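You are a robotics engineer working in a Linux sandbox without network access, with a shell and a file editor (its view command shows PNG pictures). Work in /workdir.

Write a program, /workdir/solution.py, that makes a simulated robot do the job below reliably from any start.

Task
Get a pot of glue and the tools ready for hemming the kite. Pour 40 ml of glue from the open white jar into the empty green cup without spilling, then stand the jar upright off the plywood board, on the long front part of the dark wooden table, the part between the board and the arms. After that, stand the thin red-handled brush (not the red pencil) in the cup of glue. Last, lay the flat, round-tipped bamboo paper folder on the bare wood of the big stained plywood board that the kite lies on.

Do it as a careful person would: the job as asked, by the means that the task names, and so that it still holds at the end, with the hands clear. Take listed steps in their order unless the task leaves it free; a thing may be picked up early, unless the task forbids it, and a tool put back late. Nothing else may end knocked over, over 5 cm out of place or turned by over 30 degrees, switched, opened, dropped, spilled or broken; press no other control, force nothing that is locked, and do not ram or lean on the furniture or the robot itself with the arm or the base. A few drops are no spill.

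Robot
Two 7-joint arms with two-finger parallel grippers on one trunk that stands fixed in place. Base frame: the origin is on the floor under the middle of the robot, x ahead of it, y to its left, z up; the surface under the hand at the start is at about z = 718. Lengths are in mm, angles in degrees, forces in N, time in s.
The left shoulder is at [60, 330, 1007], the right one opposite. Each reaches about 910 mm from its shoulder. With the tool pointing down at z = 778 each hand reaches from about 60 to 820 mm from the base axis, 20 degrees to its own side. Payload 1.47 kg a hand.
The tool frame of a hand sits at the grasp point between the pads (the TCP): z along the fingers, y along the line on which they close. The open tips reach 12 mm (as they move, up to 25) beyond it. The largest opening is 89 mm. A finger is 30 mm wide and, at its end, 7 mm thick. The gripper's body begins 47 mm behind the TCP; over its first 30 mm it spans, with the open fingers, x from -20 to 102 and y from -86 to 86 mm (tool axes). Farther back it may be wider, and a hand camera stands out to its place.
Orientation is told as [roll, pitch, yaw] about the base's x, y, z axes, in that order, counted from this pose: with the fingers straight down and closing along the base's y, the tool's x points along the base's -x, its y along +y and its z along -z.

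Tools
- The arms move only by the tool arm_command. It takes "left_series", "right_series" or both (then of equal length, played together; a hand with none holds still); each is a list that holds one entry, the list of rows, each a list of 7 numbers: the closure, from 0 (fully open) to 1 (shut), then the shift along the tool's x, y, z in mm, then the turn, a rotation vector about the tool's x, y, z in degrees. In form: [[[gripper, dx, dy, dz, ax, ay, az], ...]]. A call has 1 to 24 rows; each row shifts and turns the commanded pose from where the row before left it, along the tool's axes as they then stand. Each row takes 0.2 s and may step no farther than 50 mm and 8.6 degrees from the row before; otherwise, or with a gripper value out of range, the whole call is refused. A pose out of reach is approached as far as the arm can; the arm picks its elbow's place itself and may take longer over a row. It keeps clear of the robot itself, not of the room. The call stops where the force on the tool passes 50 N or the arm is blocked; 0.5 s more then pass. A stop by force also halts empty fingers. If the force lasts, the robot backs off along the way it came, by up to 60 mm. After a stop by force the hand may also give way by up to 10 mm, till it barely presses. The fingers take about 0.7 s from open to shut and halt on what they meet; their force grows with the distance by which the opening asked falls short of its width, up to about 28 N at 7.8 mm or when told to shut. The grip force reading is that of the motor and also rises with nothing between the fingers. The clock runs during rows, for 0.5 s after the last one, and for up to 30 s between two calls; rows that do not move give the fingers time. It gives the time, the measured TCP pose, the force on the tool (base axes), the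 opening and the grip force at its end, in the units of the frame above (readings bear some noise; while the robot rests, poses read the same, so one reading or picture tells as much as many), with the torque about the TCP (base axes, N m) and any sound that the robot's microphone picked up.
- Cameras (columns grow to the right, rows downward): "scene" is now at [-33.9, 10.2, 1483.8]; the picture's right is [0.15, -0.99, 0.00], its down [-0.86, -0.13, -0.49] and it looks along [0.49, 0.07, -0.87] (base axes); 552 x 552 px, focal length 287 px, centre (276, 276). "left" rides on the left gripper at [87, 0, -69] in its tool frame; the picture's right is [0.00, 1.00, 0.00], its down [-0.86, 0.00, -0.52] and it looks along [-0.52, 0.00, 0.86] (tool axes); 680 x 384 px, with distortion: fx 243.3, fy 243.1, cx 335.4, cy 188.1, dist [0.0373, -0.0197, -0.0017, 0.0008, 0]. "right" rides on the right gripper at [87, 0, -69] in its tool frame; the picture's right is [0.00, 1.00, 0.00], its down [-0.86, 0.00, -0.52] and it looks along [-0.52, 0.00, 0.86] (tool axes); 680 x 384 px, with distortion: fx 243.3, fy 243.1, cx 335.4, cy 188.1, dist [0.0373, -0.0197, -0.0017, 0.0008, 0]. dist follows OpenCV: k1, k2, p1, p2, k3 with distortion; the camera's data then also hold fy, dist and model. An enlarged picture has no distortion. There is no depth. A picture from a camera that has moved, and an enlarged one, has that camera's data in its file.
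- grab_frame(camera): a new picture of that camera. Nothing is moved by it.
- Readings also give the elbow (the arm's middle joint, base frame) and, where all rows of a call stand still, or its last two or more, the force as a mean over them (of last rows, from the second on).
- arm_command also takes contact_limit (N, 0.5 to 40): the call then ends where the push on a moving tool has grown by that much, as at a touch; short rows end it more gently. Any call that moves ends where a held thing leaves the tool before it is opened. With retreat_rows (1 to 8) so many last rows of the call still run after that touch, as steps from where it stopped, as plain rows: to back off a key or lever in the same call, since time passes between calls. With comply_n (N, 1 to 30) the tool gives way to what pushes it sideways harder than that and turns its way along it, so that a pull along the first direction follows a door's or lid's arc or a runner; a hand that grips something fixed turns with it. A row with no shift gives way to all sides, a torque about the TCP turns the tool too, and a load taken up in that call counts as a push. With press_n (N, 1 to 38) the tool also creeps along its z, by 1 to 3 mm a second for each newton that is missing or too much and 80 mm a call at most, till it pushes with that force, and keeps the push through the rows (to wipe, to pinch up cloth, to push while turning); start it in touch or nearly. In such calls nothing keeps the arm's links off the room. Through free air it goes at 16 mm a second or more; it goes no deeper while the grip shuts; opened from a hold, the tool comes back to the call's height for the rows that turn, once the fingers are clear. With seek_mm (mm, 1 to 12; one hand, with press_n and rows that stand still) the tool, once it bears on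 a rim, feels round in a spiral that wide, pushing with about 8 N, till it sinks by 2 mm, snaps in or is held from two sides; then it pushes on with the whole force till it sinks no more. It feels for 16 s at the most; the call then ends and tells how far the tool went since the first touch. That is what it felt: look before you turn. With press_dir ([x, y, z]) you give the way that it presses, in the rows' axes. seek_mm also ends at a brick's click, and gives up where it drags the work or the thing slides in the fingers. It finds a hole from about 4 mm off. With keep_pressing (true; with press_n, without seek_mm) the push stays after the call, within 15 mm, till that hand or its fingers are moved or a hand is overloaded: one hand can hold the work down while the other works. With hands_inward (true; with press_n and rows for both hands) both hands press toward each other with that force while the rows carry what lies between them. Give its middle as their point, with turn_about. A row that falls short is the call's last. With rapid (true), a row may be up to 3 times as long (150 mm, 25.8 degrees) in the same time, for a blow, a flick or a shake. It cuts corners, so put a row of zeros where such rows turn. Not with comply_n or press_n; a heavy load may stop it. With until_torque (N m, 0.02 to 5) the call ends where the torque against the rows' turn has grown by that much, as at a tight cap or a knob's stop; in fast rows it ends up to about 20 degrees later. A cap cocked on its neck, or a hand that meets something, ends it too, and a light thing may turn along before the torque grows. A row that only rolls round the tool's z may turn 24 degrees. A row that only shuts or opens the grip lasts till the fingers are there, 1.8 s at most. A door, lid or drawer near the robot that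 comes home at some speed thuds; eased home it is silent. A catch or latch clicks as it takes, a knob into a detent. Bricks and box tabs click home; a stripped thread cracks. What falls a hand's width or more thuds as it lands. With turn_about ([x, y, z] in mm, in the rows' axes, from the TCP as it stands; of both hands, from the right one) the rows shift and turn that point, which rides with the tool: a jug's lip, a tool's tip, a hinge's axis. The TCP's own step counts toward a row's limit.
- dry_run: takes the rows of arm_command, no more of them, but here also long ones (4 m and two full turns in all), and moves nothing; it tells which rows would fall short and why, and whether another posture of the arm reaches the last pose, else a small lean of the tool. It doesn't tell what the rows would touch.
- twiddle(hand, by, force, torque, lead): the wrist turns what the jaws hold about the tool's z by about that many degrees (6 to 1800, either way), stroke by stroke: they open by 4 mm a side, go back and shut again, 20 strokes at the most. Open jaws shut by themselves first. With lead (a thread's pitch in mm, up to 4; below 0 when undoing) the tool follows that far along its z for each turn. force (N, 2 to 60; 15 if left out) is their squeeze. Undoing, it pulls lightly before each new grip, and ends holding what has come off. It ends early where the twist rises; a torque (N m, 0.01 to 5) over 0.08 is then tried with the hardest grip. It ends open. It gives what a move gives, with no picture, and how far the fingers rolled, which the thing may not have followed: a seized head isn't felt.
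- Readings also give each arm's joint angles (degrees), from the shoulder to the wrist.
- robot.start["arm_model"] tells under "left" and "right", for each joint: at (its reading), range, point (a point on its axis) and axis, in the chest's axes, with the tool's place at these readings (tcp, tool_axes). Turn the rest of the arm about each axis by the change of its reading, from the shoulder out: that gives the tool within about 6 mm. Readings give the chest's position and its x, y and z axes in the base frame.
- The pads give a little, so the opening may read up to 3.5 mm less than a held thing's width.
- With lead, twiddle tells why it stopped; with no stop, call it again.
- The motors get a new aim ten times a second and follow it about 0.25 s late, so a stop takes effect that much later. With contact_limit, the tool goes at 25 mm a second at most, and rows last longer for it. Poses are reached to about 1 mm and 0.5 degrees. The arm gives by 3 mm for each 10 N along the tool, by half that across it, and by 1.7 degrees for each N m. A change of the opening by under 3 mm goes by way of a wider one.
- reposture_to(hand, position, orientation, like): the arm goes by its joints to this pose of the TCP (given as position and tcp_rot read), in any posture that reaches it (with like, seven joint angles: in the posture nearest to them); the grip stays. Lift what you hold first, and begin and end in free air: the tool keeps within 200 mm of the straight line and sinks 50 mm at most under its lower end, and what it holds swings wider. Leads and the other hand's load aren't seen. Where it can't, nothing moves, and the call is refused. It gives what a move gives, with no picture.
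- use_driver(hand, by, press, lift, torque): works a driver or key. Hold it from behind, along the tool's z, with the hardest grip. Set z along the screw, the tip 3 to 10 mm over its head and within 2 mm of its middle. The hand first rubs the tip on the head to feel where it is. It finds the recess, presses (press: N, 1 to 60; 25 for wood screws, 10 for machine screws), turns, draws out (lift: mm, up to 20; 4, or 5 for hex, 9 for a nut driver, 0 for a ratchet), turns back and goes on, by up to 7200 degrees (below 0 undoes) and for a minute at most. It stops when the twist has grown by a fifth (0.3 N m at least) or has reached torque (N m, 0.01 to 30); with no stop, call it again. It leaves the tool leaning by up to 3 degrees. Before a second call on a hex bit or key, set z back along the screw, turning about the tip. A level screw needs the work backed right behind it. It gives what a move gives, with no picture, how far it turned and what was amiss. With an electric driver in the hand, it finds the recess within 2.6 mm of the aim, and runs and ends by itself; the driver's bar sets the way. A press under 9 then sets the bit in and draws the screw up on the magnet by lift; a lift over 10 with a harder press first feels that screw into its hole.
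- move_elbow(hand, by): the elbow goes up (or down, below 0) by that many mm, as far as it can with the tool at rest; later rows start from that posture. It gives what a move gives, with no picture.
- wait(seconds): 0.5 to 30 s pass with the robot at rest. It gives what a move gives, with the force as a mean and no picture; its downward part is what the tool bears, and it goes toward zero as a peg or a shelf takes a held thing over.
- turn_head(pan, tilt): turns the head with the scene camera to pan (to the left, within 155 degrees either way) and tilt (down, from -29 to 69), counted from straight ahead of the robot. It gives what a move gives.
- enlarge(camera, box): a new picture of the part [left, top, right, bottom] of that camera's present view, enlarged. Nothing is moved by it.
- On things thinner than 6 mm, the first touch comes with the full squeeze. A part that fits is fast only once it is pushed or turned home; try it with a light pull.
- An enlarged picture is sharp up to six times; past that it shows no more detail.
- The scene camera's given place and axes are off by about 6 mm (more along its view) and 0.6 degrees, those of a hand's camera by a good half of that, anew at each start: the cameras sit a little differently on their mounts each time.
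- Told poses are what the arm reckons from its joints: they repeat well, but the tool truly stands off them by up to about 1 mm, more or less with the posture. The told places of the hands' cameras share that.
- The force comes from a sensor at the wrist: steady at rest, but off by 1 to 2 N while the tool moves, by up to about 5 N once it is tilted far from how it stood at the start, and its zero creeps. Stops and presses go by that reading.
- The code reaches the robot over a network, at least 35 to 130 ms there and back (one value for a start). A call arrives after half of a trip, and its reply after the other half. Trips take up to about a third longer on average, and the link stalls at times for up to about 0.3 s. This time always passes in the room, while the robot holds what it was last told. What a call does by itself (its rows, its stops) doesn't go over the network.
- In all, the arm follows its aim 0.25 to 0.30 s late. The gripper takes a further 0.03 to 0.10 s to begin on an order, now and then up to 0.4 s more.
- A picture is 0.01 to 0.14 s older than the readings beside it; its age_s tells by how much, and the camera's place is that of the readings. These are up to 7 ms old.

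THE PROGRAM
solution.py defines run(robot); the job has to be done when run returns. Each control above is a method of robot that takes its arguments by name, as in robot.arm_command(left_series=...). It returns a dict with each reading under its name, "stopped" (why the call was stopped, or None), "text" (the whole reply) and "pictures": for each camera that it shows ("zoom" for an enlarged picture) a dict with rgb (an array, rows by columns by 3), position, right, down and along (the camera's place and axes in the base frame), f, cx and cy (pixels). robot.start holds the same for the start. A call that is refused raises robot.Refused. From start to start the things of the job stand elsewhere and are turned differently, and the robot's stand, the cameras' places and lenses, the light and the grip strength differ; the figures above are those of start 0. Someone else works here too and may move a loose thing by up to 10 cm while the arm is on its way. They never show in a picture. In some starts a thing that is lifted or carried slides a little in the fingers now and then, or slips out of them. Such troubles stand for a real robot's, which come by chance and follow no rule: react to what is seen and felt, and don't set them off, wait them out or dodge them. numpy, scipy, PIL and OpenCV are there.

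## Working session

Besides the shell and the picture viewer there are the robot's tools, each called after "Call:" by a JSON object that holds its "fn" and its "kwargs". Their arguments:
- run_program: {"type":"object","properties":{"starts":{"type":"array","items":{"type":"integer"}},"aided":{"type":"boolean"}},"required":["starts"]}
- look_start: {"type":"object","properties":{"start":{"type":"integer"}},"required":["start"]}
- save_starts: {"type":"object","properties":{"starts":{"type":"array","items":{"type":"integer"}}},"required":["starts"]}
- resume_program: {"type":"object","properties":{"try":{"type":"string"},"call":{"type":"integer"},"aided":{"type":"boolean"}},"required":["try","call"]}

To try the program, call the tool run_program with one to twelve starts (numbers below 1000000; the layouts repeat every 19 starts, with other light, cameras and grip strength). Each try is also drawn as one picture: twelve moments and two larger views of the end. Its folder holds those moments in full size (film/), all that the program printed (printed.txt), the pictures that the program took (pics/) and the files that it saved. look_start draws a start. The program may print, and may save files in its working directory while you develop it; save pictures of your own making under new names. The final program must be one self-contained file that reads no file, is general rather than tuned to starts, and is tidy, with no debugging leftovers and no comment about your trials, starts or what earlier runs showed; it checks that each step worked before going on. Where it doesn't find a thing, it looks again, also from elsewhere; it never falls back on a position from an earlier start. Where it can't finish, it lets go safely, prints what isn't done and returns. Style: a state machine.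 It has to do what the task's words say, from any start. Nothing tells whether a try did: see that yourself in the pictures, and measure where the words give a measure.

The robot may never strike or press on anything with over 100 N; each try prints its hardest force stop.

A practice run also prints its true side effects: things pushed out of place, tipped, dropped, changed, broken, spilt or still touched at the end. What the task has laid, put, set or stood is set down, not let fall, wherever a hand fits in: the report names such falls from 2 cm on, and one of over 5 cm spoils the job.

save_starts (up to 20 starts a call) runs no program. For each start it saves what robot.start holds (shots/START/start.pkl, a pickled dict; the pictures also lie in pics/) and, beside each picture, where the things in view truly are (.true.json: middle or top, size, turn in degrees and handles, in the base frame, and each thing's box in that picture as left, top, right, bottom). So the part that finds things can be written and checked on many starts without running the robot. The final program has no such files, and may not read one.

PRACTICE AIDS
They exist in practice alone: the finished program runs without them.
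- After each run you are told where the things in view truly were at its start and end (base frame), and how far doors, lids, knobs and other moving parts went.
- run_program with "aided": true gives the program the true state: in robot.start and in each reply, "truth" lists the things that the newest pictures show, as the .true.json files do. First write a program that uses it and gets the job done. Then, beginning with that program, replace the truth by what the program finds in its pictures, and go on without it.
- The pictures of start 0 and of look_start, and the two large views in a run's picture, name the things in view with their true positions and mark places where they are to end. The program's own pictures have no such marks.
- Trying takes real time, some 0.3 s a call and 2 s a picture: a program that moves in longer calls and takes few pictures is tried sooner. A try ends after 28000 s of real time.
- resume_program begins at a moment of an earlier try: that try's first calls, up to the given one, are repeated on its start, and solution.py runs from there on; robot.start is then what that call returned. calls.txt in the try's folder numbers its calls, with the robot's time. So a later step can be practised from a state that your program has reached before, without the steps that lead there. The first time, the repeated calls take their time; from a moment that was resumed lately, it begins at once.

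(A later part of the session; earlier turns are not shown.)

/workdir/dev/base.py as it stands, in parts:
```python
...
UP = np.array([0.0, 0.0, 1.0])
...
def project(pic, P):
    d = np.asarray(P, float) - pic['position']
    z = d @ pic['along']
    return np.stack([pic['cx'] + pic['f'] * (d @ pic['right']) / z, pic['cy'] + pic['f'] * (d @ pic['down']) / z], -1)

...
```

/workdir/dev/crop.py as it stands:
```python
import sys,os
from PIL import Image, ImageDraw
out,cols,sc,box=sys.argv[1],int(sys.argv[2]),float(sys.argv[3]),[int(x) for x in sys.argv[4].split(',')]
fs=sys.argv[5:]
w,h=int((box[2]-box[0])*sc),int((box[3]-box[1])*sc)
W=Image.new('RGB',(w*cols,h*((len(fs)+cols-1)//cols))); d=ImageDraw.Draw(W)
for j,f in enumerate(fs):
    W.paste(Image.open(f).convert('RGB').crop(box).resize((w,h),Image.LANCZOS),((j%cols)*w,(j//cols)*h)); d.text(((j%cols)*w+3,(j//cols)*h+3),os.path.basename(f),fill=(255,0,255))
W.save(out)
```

Call:
{"fn": "resume_program", "kwargs": {"try": "006_start0", "call": 32, "aided": true}}

```text
start 0: the program ran to its end; ended at 89 s after 45 calls; force stops 0; side effects: glue jar is still touched; picture: runs/007_start0/film.png
truly, at the start (base frame, mm): glue jar middle [719.0, 20.0, 766.0], turned 116.0 degrees; rinse cup middle [528.0, 60.0, 761.0], turned 35.0 degrees; bench front leaf top [375.0, 98.0, 718.0], turned -90.0 degrees; glue brush middle [677.0, -249.0, 723.0], turned -84.0 degrees; bamboo paper folder middle [488.0, -126.0, 721.0], turned -5.0 degrees; plywood work board top [910.0, -180.0, 720.0], turned -90.0 degrees; paper offcut middle [490.0, -287.0, 720.0], its own corners [[468.0, -248.0, 718.0], [478.0, -300.0, 722.0], [507.0, -330.0, 718.0], [499.0, -226.0, 718.0]], 100% lying open;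 paper offcut middle [522.0, -253.0, 719.0], its own corners [[500.0, -223.0, 718.0], [469.0, -245.0, 718.0], [558.0, -286.0, 718.0], [555.0, -253.0, 718.0]], 100% lying open; paper offcut middle [552.0, -220.0, 719.0], its own corners [[532.0, -207.0, 723.0], [535.0, -244.0, 719.0], [567.0, -255.0, 718.0], [568.0, -195.0, 718.0]], 100% lying open; paper offcut middle [485.0, -358.0, 720.0], its own corners [[449.0, -344.0, 718.0], [460.0, -370.0, 718.0], [494.0, -373.0, 721.0], [518.0, -345.0, 718.0]], 100% lying open
truly, at the end (base frame, mm): glue jar middle [590.0, -73.0, 865.0], turned 166.0 degrees; rinse cup middle [528.0, 60.0, 761.0], turned 35.0 degrees; bench front leaf top [375.0, 98.0, 718.0], turned -90.0 degrees; glue brush middle [677.0, -249.0, 723.0], turned -84.0 degrees; bamboo paper folder middle [488.0, -126.0, 721.0], turned -5.0 degrees; paper scrap middle [713.0, -67.0, 721.0], its own corners [[700.0, -62.0, 720.0], [715.0, -80.0, 720.0], [724.0, -74.0, 720.0], [712.0, -53.0, 720.0]], 100% lying open; paper offcut middle [552.0, -220.0, 719.0], its own corners [[532.0, -207.0, 723.0], [535.0, -244.0, 719.0], [567.0, -255.0, 718.0], [568.0, -195.0, 718.0]], 100% lying open; paper offcut middle [522.0, -253.0, 719.0], its own corners [[500.0, -223.0, 718.0], [469.0, -245.0, 718.0], [558.0, -286.0, 718.0], [555.0, -253.0, 718.0]], 100% lying open; paper offcut middle [490.0, -287.0, 720.0], its own corners [[468.0, -248.0, 718.0], [478.0, -300.0, 722.0], [507.0, -330.0, 718.0], [499.0, -226.0, 718.0]], 100% lying open; paper offcut middle [547.0, -314.0, 720.0], its own corners [[542.0, -289.0, 718.0], [533.0, -330.0, 718.0], [558.0, -323.0, 720.0], [559.0, -303.0, 718.0]], 100% lying open; paper offcut middle [523.0, -335.0, 720.0], its own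 corners [[502.0, -327.0, 719.0], [507.0, -337.0, 719.0], [545.0, -349.0, 718.0], [531.0, -328.0, 718.0]], 100% lying open; paper offcut middle [485.0, -358.0, 720.0], its own corners [[449.0, -344.0, 718.0], [460.0, -370.0, 718.0], [494.0, -373.0, 721.0], [518.0, -345.0, 718.0]], 100% lying open; glue jar cap middle [903.0, -23.0, 727.0], turned -90.0 degrees; line spool middle [505.0, -428.0, 738.0], turned -70.0 degrees; small open bag middle [505.0, -428.0, 734.0]; stirring stick middle [958.0, 104.0, 810.0], turned 147.0 degrees
 856.6] err [ 0.3  0.4 -0.3] 0.26 [69.5, 45.5, -33.1, 80.4, -8.0, 70.0, -68.8] F [0.3, 0.1, -1.5] t 53.4
   t 55.5 [([546.0, 22.0, 853.0], 89), ([903.0, -23.0, 727.0], 0)] [ -0.2 -32.1 -64.9]
92 [-0.05, 0.09, -1.49] [0.01, -0.05, -0.02]
   t 58.7 [([546.0, 22.0, 853.0], 89), ([903.0, -23.0, 727.0], 0)] [ -0.2 -32.1 -64.9]
right move [545.   23.6 858.9] err [ 0.3 -0.1 -0.5] 0.22 [70.7, 46.9, -33.8, 79.0, -9.7, 71.7, -67.4] F [0.0, 0.2, -1.6] t 59.9
   t 62.0 [([545.0, 23.0, 856.0], 92), ([903.0, -23.0, 727.0], 0)] [  0.1 -35.1 -65.1]
95 [-0.02, 0.18, -1.37] [0.0, -0.07, -0.03]
   t 65.2 [([545.0, 23.0, 856.0], 92), ([903.0, -23.0, 727.0], 0)] [  0.1 -35.1 -65.1]
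right move [544.2  25.2 861.1] err [-0.5  0.1 -0.2] 0.1 [71.5, 48.4, -34.3, 77.1, -11.0, 73.9, -66.4] F [0.1, 0.2, -1.4] t 66.3
   t 68.4 [([544.0, 25.0, 858.0], 95), ([903.0, -23.0, 727.0], 0)] [  0.1 -37.9 -65.1]
98 [0.0, 0.1, -1.2] [0.04, -0.02, -0.04]
   t 71.6 [([544.0, 25.0, 858.0], 95), ([903.0, -23.0, 727.0], 0)] [  0.1 -37.9 -65.1]
right move [548.1  16.9 849.6] err [ 0.6  0.2 -0.5] 0.22 [63.6, 39.5, -28.7, 87.0, -1.4, 62.4, -74.4] F [0.1, 0.1, -1.1] t 73.2
   t 73.2 [([548.0, 17.0, 847.0], 77), ([903.0, -23.0, 727.0], 0)] [ -0.1 -19.8 -65. ]
right move [549.7  13.4 848.7] err [-0.1 -0.2  0.9] 0.33 [55.2, 34.3, -23.0, 92.2, 9.0, 57.1, -84.3] F [0.1, 0.1, -1.3] t 74.5
   t 74.5 [([549.0, 15.0, 841.0], 63), ([903.0, -23.0, 727.0], 0)] [ -0.1  -5.3 -64.9]
right move [549.8  13.3 858.4] err [ 0.3 -0.4 -0. ] 0.29 [45.3, 31.0, -16.5, 94.7, 22.5, 56.3, -96.8] F [0.3, -0.2, -1.1] t 76.2
right move [546.4  20.5 874. ] err [ 0.1  0.1 -0.4] 0.27 [32.0, 31.4, -9.5, 94.5, 45.7, 64.0, -115.4] F [0.5, -0.2, -1.3] t 77.9
right move [539.4  35.5 867. ] err [-0.  -0.   0.1] 0.24 [19.5, 39.1, -1.4, 92.4, 63.7, 75.5, -129.9] F [0.3, 0.0, -1.3] t 79.9
right move [594.3 -82.3 867.1] err [-0.   0.4 -0.2] 0.19 [9.6, 45.2, -6.2, 81.6, 58.3, 88.5, -132.4] F [0.4, 0.4, -1.2] t 81.4
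left move [515.2  96.7 877.1] err [ 0.  -0.1  0.4] 0.5 [52.8, 7.1, -31.4, 131.8, 56.5, 32.7, -87.8] F [-0.3, -0.1, 0.0] t 83.1
[{'name': 'glue jar', 'centre': [590.0, -73.0, 865.0], 'size': [68.0, 67.0, 92.0], 'yaw': 166.0, 'tilt': 2, 'foot_top_z': [817.0, 913.0]}, {'name': 'rinse cup', 'centre': [528.0, 60.0, 761.0], 'size': [78.0, 76.0, 85.0], 'yaw': 35.0, 'tilt': 0, 'foot_top_z': [718.0, 803.0]}, {'name': 'glue jar cap', 'centre': [903.0, -23.0, 727.0], 'size': [62.0, 62.0, 15.0], 'yaw': -90.0, 'tilt': 0, 'foot_top_z': [720.0, 735.0]}]
```

```bash
cd /workdir; D=$(ls -d runs/* | tail -1); echo $D; ls $D/pics/*zoom.png | wc -l; python3 dev/crop.py pics/a.png 6 0.7 150,0,530,384 $(ls $D/pics/*zoom.png | tail -24)
```

```text
runs/007_start0
24
```

View /workdir/pics/a.png

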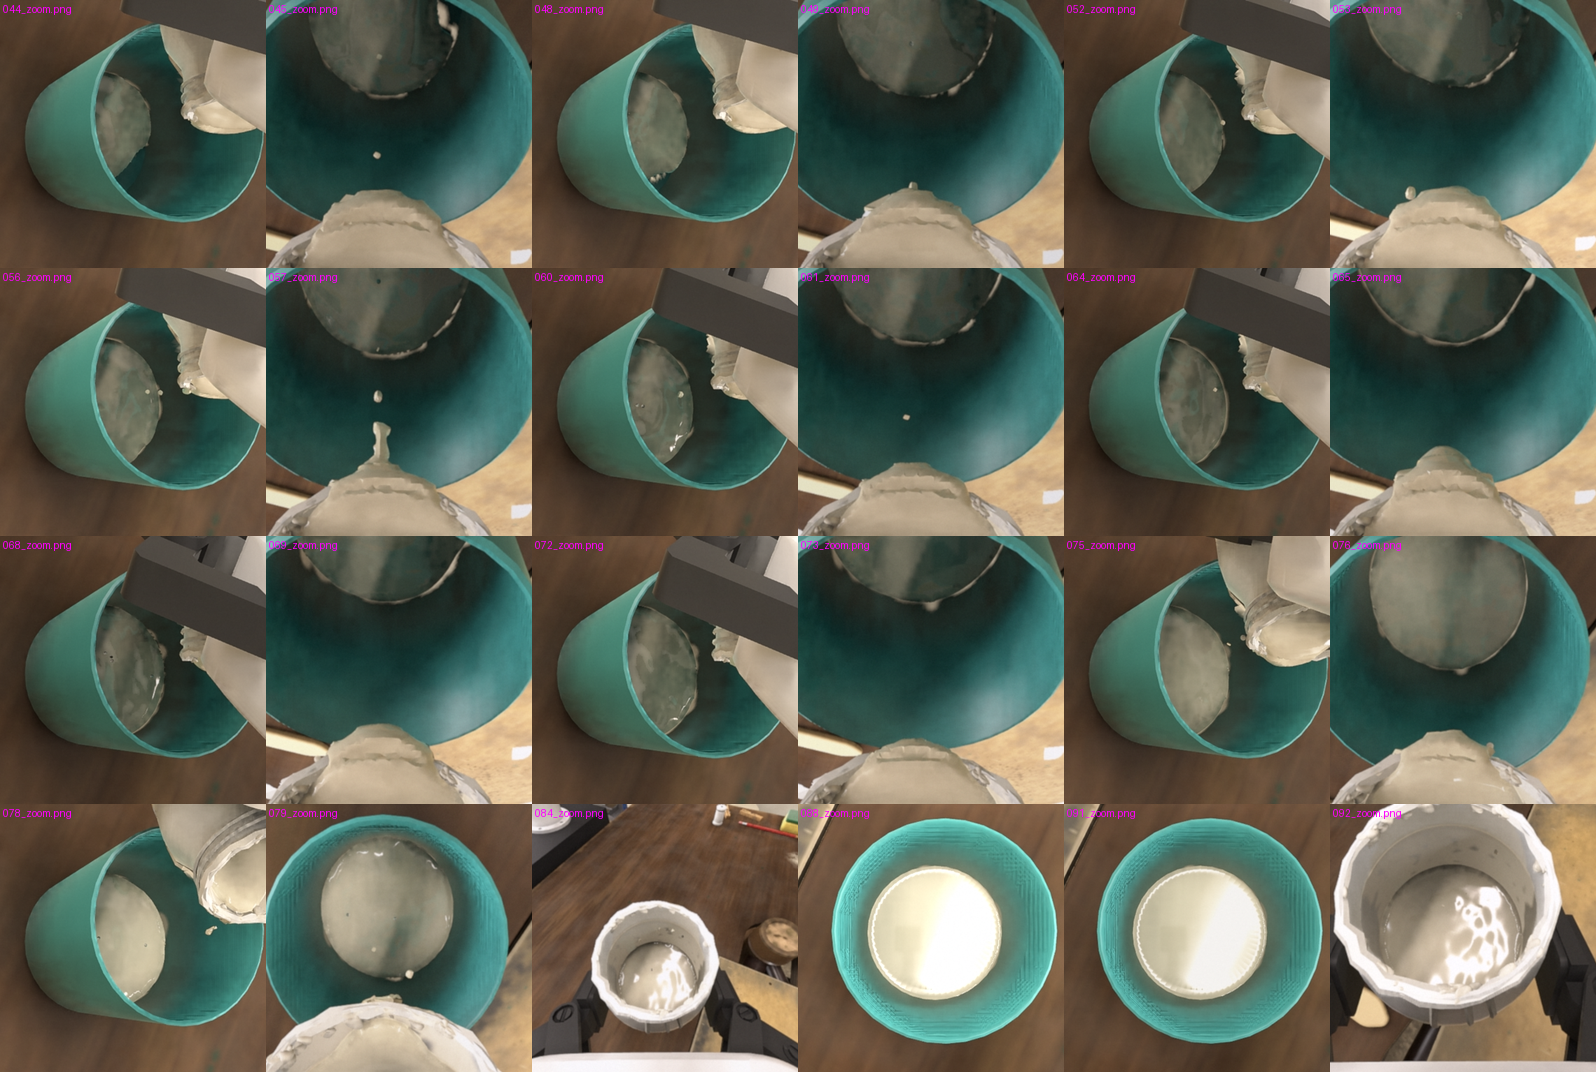

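```bash
cd /workdir; cat > dev/pic.py <<'EOF'
import json, sys, glob, os
sys.path.insert(0,'/workdir/dev')
from base import *
from scipy.optimize import least_squares
from scipy.ndimage import map_coordinates
def load(f):
    p = json.load(open(f[:-4]+'.json'))
    p = {k:(np.array(v) if isinstance(v,list) else v) for k,v in p.items()}
    p['rgb'] = cv2.imread(f)[:,:,::-1].copy()
    return p
def ray(p,uv):
    uv=np.asarray(uv,float)
    return p['along']+((uv[...,0]-p['cx'])/p['f'])[...,None]*p['right']+((uv[...,1]-p['cy'])/p['f'])[...,None]*p['down']
def on_plane(p,uv,z):
    d=ray(p,uv); return p['position']+d*((z-p['position'][2])/d[...,2])[...,None]
def circle(c,r,n=120):
    a=np.linspace(0,2*np.pi,n,endpoint=False)
    return np.array(c)+r*np.stack([np.cos(a),np.sin(a),0*a],1)
def draw(im,p,P,col,s=1):
    for u,v in project(p,P): cv2.circle(im,(int(round((u+.5)*s-.5)),int(round((v+.5)*s-.5))),0,col,-1)
EOF
cat > dev/cupfit.py <<'EOF'
from pic import *
# fit the silhouette of a frustum, then the inner rim and floor edges
def green(p):
    a=p['rgb'].astype(float); return (a[...,1]+0.5*a[...,2]-1.5*a[...,0])/(a.sum(2)+20)
F=['/workdir/runs/003_start0/pics/%s_zoom.png'%n for n in ('021','025','028')]+['/workdir/runs/006_start0/pics/016_zoom.png'][:0]+['/workdir/runs/007_start0/pics/088_zoom.png']
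ps=[load(f) for f in F]
cs=[]
for p in ps:
    g=cv2.GaussianBlur(green(p),(0,0),0.7); m=(g>0.03).astype(np.uint8)
    m=cv2.morphologyEx(m,cv2.MORPH_OPEN,np.ones((5,5)))
    c=max(cv2.findContours(m,cv2.RETR_EXTERNAL,cv2.CHAIN_APPROX_NONE)[0],key=cv2.contourArea)[:,0].astype(float)
    cs.append(c)
ang=np.linspace(0,2*np.pi,72,endpoint=False); D=np.stack([np.cos(ang),np.sin(ang)],1)
def res(x):
    out=[]
    for i,(p,c) in enumerate(zip(ps,cs)):
        o=x[2+3*i:5+3*i]+[528,60,718]
        P=np.vstack([circle(o+[0,0,85],x[0]),circle(o,x[1])])
        out.append((project(p,P)@D.T).max(0)-(c@D.T).max(0)-0.5)
        out.append(0.3*x[2+3*i:5+3*i])
    return np.concatenate(out)
r=least_squares(res,[38,29]+[0]*3*len(ps),loss='soft_l1'); x=r.x
print(x.round(2),np.std(r.fun))
out=[]
for i,p in enumerate(ps):
    o=x[2+3*i:5+3*i]+[528,60,718]
    print('cam',p['position'],p['f'])
    im=cv2.resize(p['rgb'],None,fx=2,fy=2,interpolation=cv2.INTER_CUBIC)
    draw(im,p,circle(o+[0,0,85],x[0]),(255,0,0),2); draw(im,p,circle(o+[0,0,85],x[0]-1.6),(255,255,0),2); draw(im,p,circle(o,x[1]),(255,0,0),2)
    draw(im,p,circle(o+[0,0,5],x[1]-1.2),(255,0,255),2)
    draw(im,p,circle(o+[0,0,20],x[1]-1.6+(x[0]-x[1])*20/85),(0,0,255),2)
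    out.append(im[:,380:1020])
cv2.imwrite('/workdir/pics/a.png',np.vstack([np.hstack(out[:2]),np.hstack(out[2:])])[:,:,::-1])
EOF
cd dev; python3 cupfit.py
```

```text
[ 46.96  39.72   5.19 -26.42  -8.15   6.12 -36.26 -44.45  -9.04 -42.3
 -73.1   -2.66  -5.15 -43.68] 5.293260494584516
cam [520.5 330.1 899.4] 900.6
cam [501.3 200.2 999.7] 821.9
cam [ 560.   247.5 1141. ] 1265.1
cam [538.8  64.9 981.2] 768.2
```

View /workdir/pics/a.png

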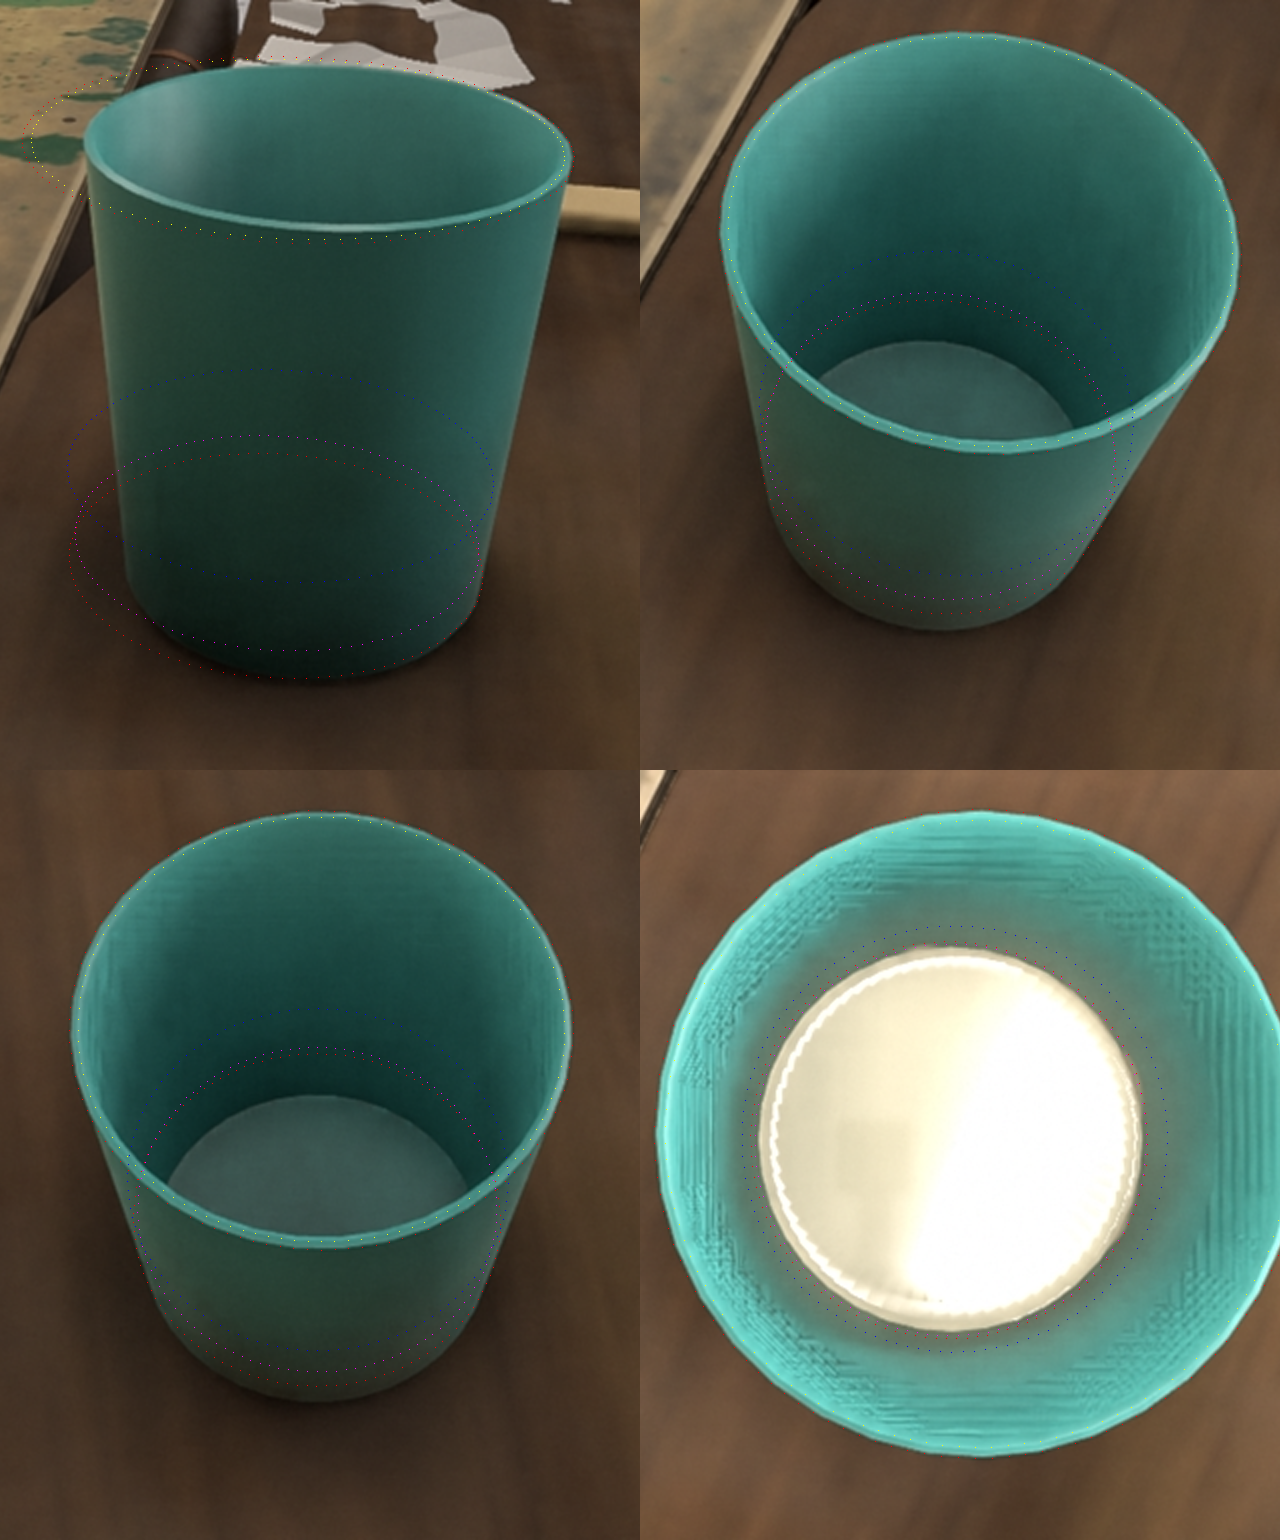

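```bash
cd /workdir/dev; python3 - <<'EOF'
import re
s=open('cupfit.py').read()
s=s.replace("m=cv2.morphologyEx","""
    if p is ps[0]: m[:,:232]=0; m[:30]=0
    m=cv2.morphologyEx""").replace("astype(np.uint8)\n    \n","astype(np.uint8)\n").replace("0.3*x","1.5*x")
s=s[:s.index("out=[]\nfor i,p in enumerate(ps):\n    o=x")]
s+='''
# floor edge by brightest radial gradient, for candidate (z, r)
def edge_score(p,o,z,r,vis):
    g=cv2.GaussianBlur(p['rgb'][...,0].astype(np.float32),(0,0),0.8)
    a=project(p,circle(o+[0,0,z],r-0.35))[vis]; b=project(p,circle(o+[0,0,z],r+0.35))[vis]
    return np.mean(map_coordinates(g,a[:,::-1].T,order=1)-map_coordinates(g,b[:,::-1].T,order=1))
for i in (1,2):
    p=ps[i]; o=x[2+3*i:5+3*i]+[528,60,718]
    P=circle(o+[0,0,3],28); d=P-p['position']; Q=p['position']+d*((o[2]+85-p['position'][2])/d[:,2])[:,None]
    vis=np.linalg.norm(Q[:,:2]-o[:2],axis=1)<34
    sc=[(edge_score(p,o,z,r,vis),z,r) for z in np.arange(-2,10,.25) for r in np.arange(24,32,.1)]
    print(i,[np.round(t,2).tolist() for t in sorted(sc)[::-1][:3]])
    for z in (1,2,3,4,5): print('   z',z,np.round(max(t for t in sc if abs(t[1]-z)<.01),2))
p=ps[3]; o=x[11:14]+[528,60,718]
for z in (12,14,16,18,20,22): print('glue z',z,np.round(max((edge_score(p,o,z,r,slice(None)),r) for r in np.arange(26,36,.05)),2))
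g=p['rgb'][...,1].astype(np.float32)
for i in (1,2):
    p=ps[i]; o=x[2+3*i:5+3*i]+[528,60,718]; g=p['rgb'].sum(2).astype(np.float32)
    print([ (round(r,1),int(np.mean(map_coordinates(g,project(p,circle(o+[0,0,85],r))[:,::-1].T,order=1)))) for r in np.arange(34.5,39.5,.4)])
'''
open('cupfit.py','w').write(s)
EOF
python3 cupfit.py
```

```text
[38.48 29.49 -0.55 -5.    0.19  0.4  -5.39 -1.76 -1.82 -1.91 -0.3  -0.22
 -3.33 -3.6 ] 2.874677567307844
1 [[20.34, 4.5, 29.5], [20.34, 5.0, 29.2], [20.28, 5.25, 29.1]]
   z 1 [18.75  1.   31.5 ]
   z 2 [19.51  2.   30.9 ]
   z 3 [19.97  3.   30.3 ]
   z 4 [20.25  4.   29.8 ]
   z 5 [20.34  5.   29.2 ]
2 [[20.44, 4.0, 29.7], [20.42, 4.25, 29.6], [20.41, 3.75, 29.8]]
   z 1 [17.95  1.   31.  ]
   z 2 [19.19  2.   30.6 ]
   z 3 [20.16  3.   30.1 ]
   z 4 [20.44  4.   29.7 ]
   z 5 [20.32  5.   29.2 ]
glue z 12 [62.65 31.75]
glue z 14 [67.5  31.55]
glue z 16 [71.  31.3]
glue z 18 [72.91 31.1 ]
glue z 20 [72.84 30.85]
glue z 22 [70.63 30.65]
[(np.float64(34.5), 275), (np.float64(34.9), 279), (np.float64(35.3), 282), (np.float64(35.7), 285), (np.float64(36.1), 292), (np.float64(36.5), 305), (np.float64(36.9), 357), (np.float64(37.3), 403), (np.float64(37.7), 405), (np.float64(38.1), 358), (np.float64(38.5), 283), (np.float64(38.9), 220), (np.float64(39.3), 204)]
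[(np.float64(34.5), 242), (np.float64(34.9), 246), (np.float64(35.3), 250), (np.float64(35.7), 254), (np.float64(36.1), 260), (np.float64(36.5), 277), (np.float64(36.9), 330), (np.float64(37.3), 363), (np.float64(37.7), 370), (np.float64(38.1), 330), (np.float64(38.5), 244), (np.float64(38.9), 188), (np.float64(39.3), 182)]
```

```bash
cd /workdir/dev; cat > meas.py <<'EOF'
from pic import *
D='/workdir/runs/003_start0/pics/'
def on_y(p,uv,y):
    d=ray(p,uv); return p['position']+d*((y-p['position'][1])/d[1])
def show(n,pts,y=-100):
    p=load(D+n+'_zoom.png')
    for name,uv,dy in pts:
        P=on_y(p,uv,y+dy); print(n,name,'lat %.1f'%(P[0]-450),'behind %.1f'%(P[2]-1000))
show('011',[('tip',(294,333),15),('tipR',(396,333),15),('knuckle',(245,240),8),('knuckleR',(445,234),8),('palm',(290,264),24),('bodytop',(295,143),35)])
show('013',[('tip',(270,297),15),('padtop',(270,207),15),('fingerback',(251,274),9),('fingerbackR',(447,274),9),('knuckle',(181,131),8),('knuckleR',(515,131),8),('palm',(260,156),24),('hinge',(244,198),15),('hingeR',(455,198),15)])
show('015',[('tip',(345,306),15),('knuckle',(240,176),8),('knuckleR',(457,176),8),('palm',(345,156),24)])
show('018',[('tip',(316,302),7),('tipR',(382,302),7),('palmL',(286,157),50),('palmR',(393,157),50),('box',(467,78),15),('boxtop',(467,2),15),('cam',(142,114),12),('camfar',(116,72),12)])
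# jar profile overlay
prof=[(0,30),(3,33),(62,33.3),(70,32),(76,28.5),(80,27.3),(92,27.5)]
out=[]
for n in ('022','026'):
    p=load(D+n+'_zoom.png'); im=cv2.resize(p['rgb'],None,fx=2,fy=2,interpolation=cv2.INTER_CUBIC)
    o=np.array([719,20,720.])+({'022':[0.5,-3,0.5],'026':[0.5,-3,0]}[n])
    for z,r in prof: draw(im,p,circle(o+[0,0,z],r,90),(255,0,0),2)
    out.append(im[:,350:1010])
p=load('/workdir/runs/002_start0/pics/028_right.png')
from numpy import array
p=load('/workdir/runs/002_start0/pics/029_zoom.png')
u,v=np.meshgrid(np.arange(1320),np.arange(200)); a=math.radians(-84); d=np.array([math.cos(a),math.sin(a),0]); n=np.cross(d,UP)
P=np.array([677,-249,724.])+((u-660)/6)[...,None]*d+((v-100)/6)[...,None]*n
uv=project(p,P).astype(np.float32); br=cv2.remap(p['rgb'],uv[...,0],uv[...,1],cv2.INTER_CUBIC)
for k in range(-110,111,10): cv2.line(br,(660+6*k,0),(660+6*k,25 if k%50==0 else 10),(0,0,255),1)
cv2.imwrite('/workdir/pics/a.png',np.vstack([np.hstack(out),br])[:,:,::-1])
EOF
python3 meas.py
```

```text
011 tip lat 39.3 behind -6.8
011 tipR lat -45.0 behind -7.3
011 knuckle lat 80.7 behind 69.9
011 knuckleR lat -87.4 behind 74.0
011 palm lat 41.5 behind 51.3
011 bodytop lat 36.0 behind 148.0
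013 tip lat 33.1 behind -15.1
013 padtop lat 32.9 behind 25.8
013 fingerback lat 42.3 behind -6.1
013 fingerbackR lat -48.0 behind -6.6
013 knuckle lat 74.3 behind 59.9
013 knuckleR lat -79.9 behind 59.0
013 palm lat 36.6 behind 50.0
013 hinge lat 44.7 behind 29.9
013 hingeR lat -51.2 behind 29.4
015 tip lat -0.9 behind -19.4
015 knuckle lat 47.2 behind 39.0
015 knuckleR lat -53.0 behind 38.4
015 palm lat -1.2 behind 49.8
018 tip lat 12.4 behind -19.7
018 tipR lat -18.1 behind -19.8
018 palmL lat 23.6 behind 52.6
018 palmR lat -21.1 behind 52.3
018 box lat -56.9 behind 83.9
018 boxtop lat -57.1 behind 118.4
018 cam lat 91.5 behind 68.1
018 camfar lat 103.3 behind 87.4
```

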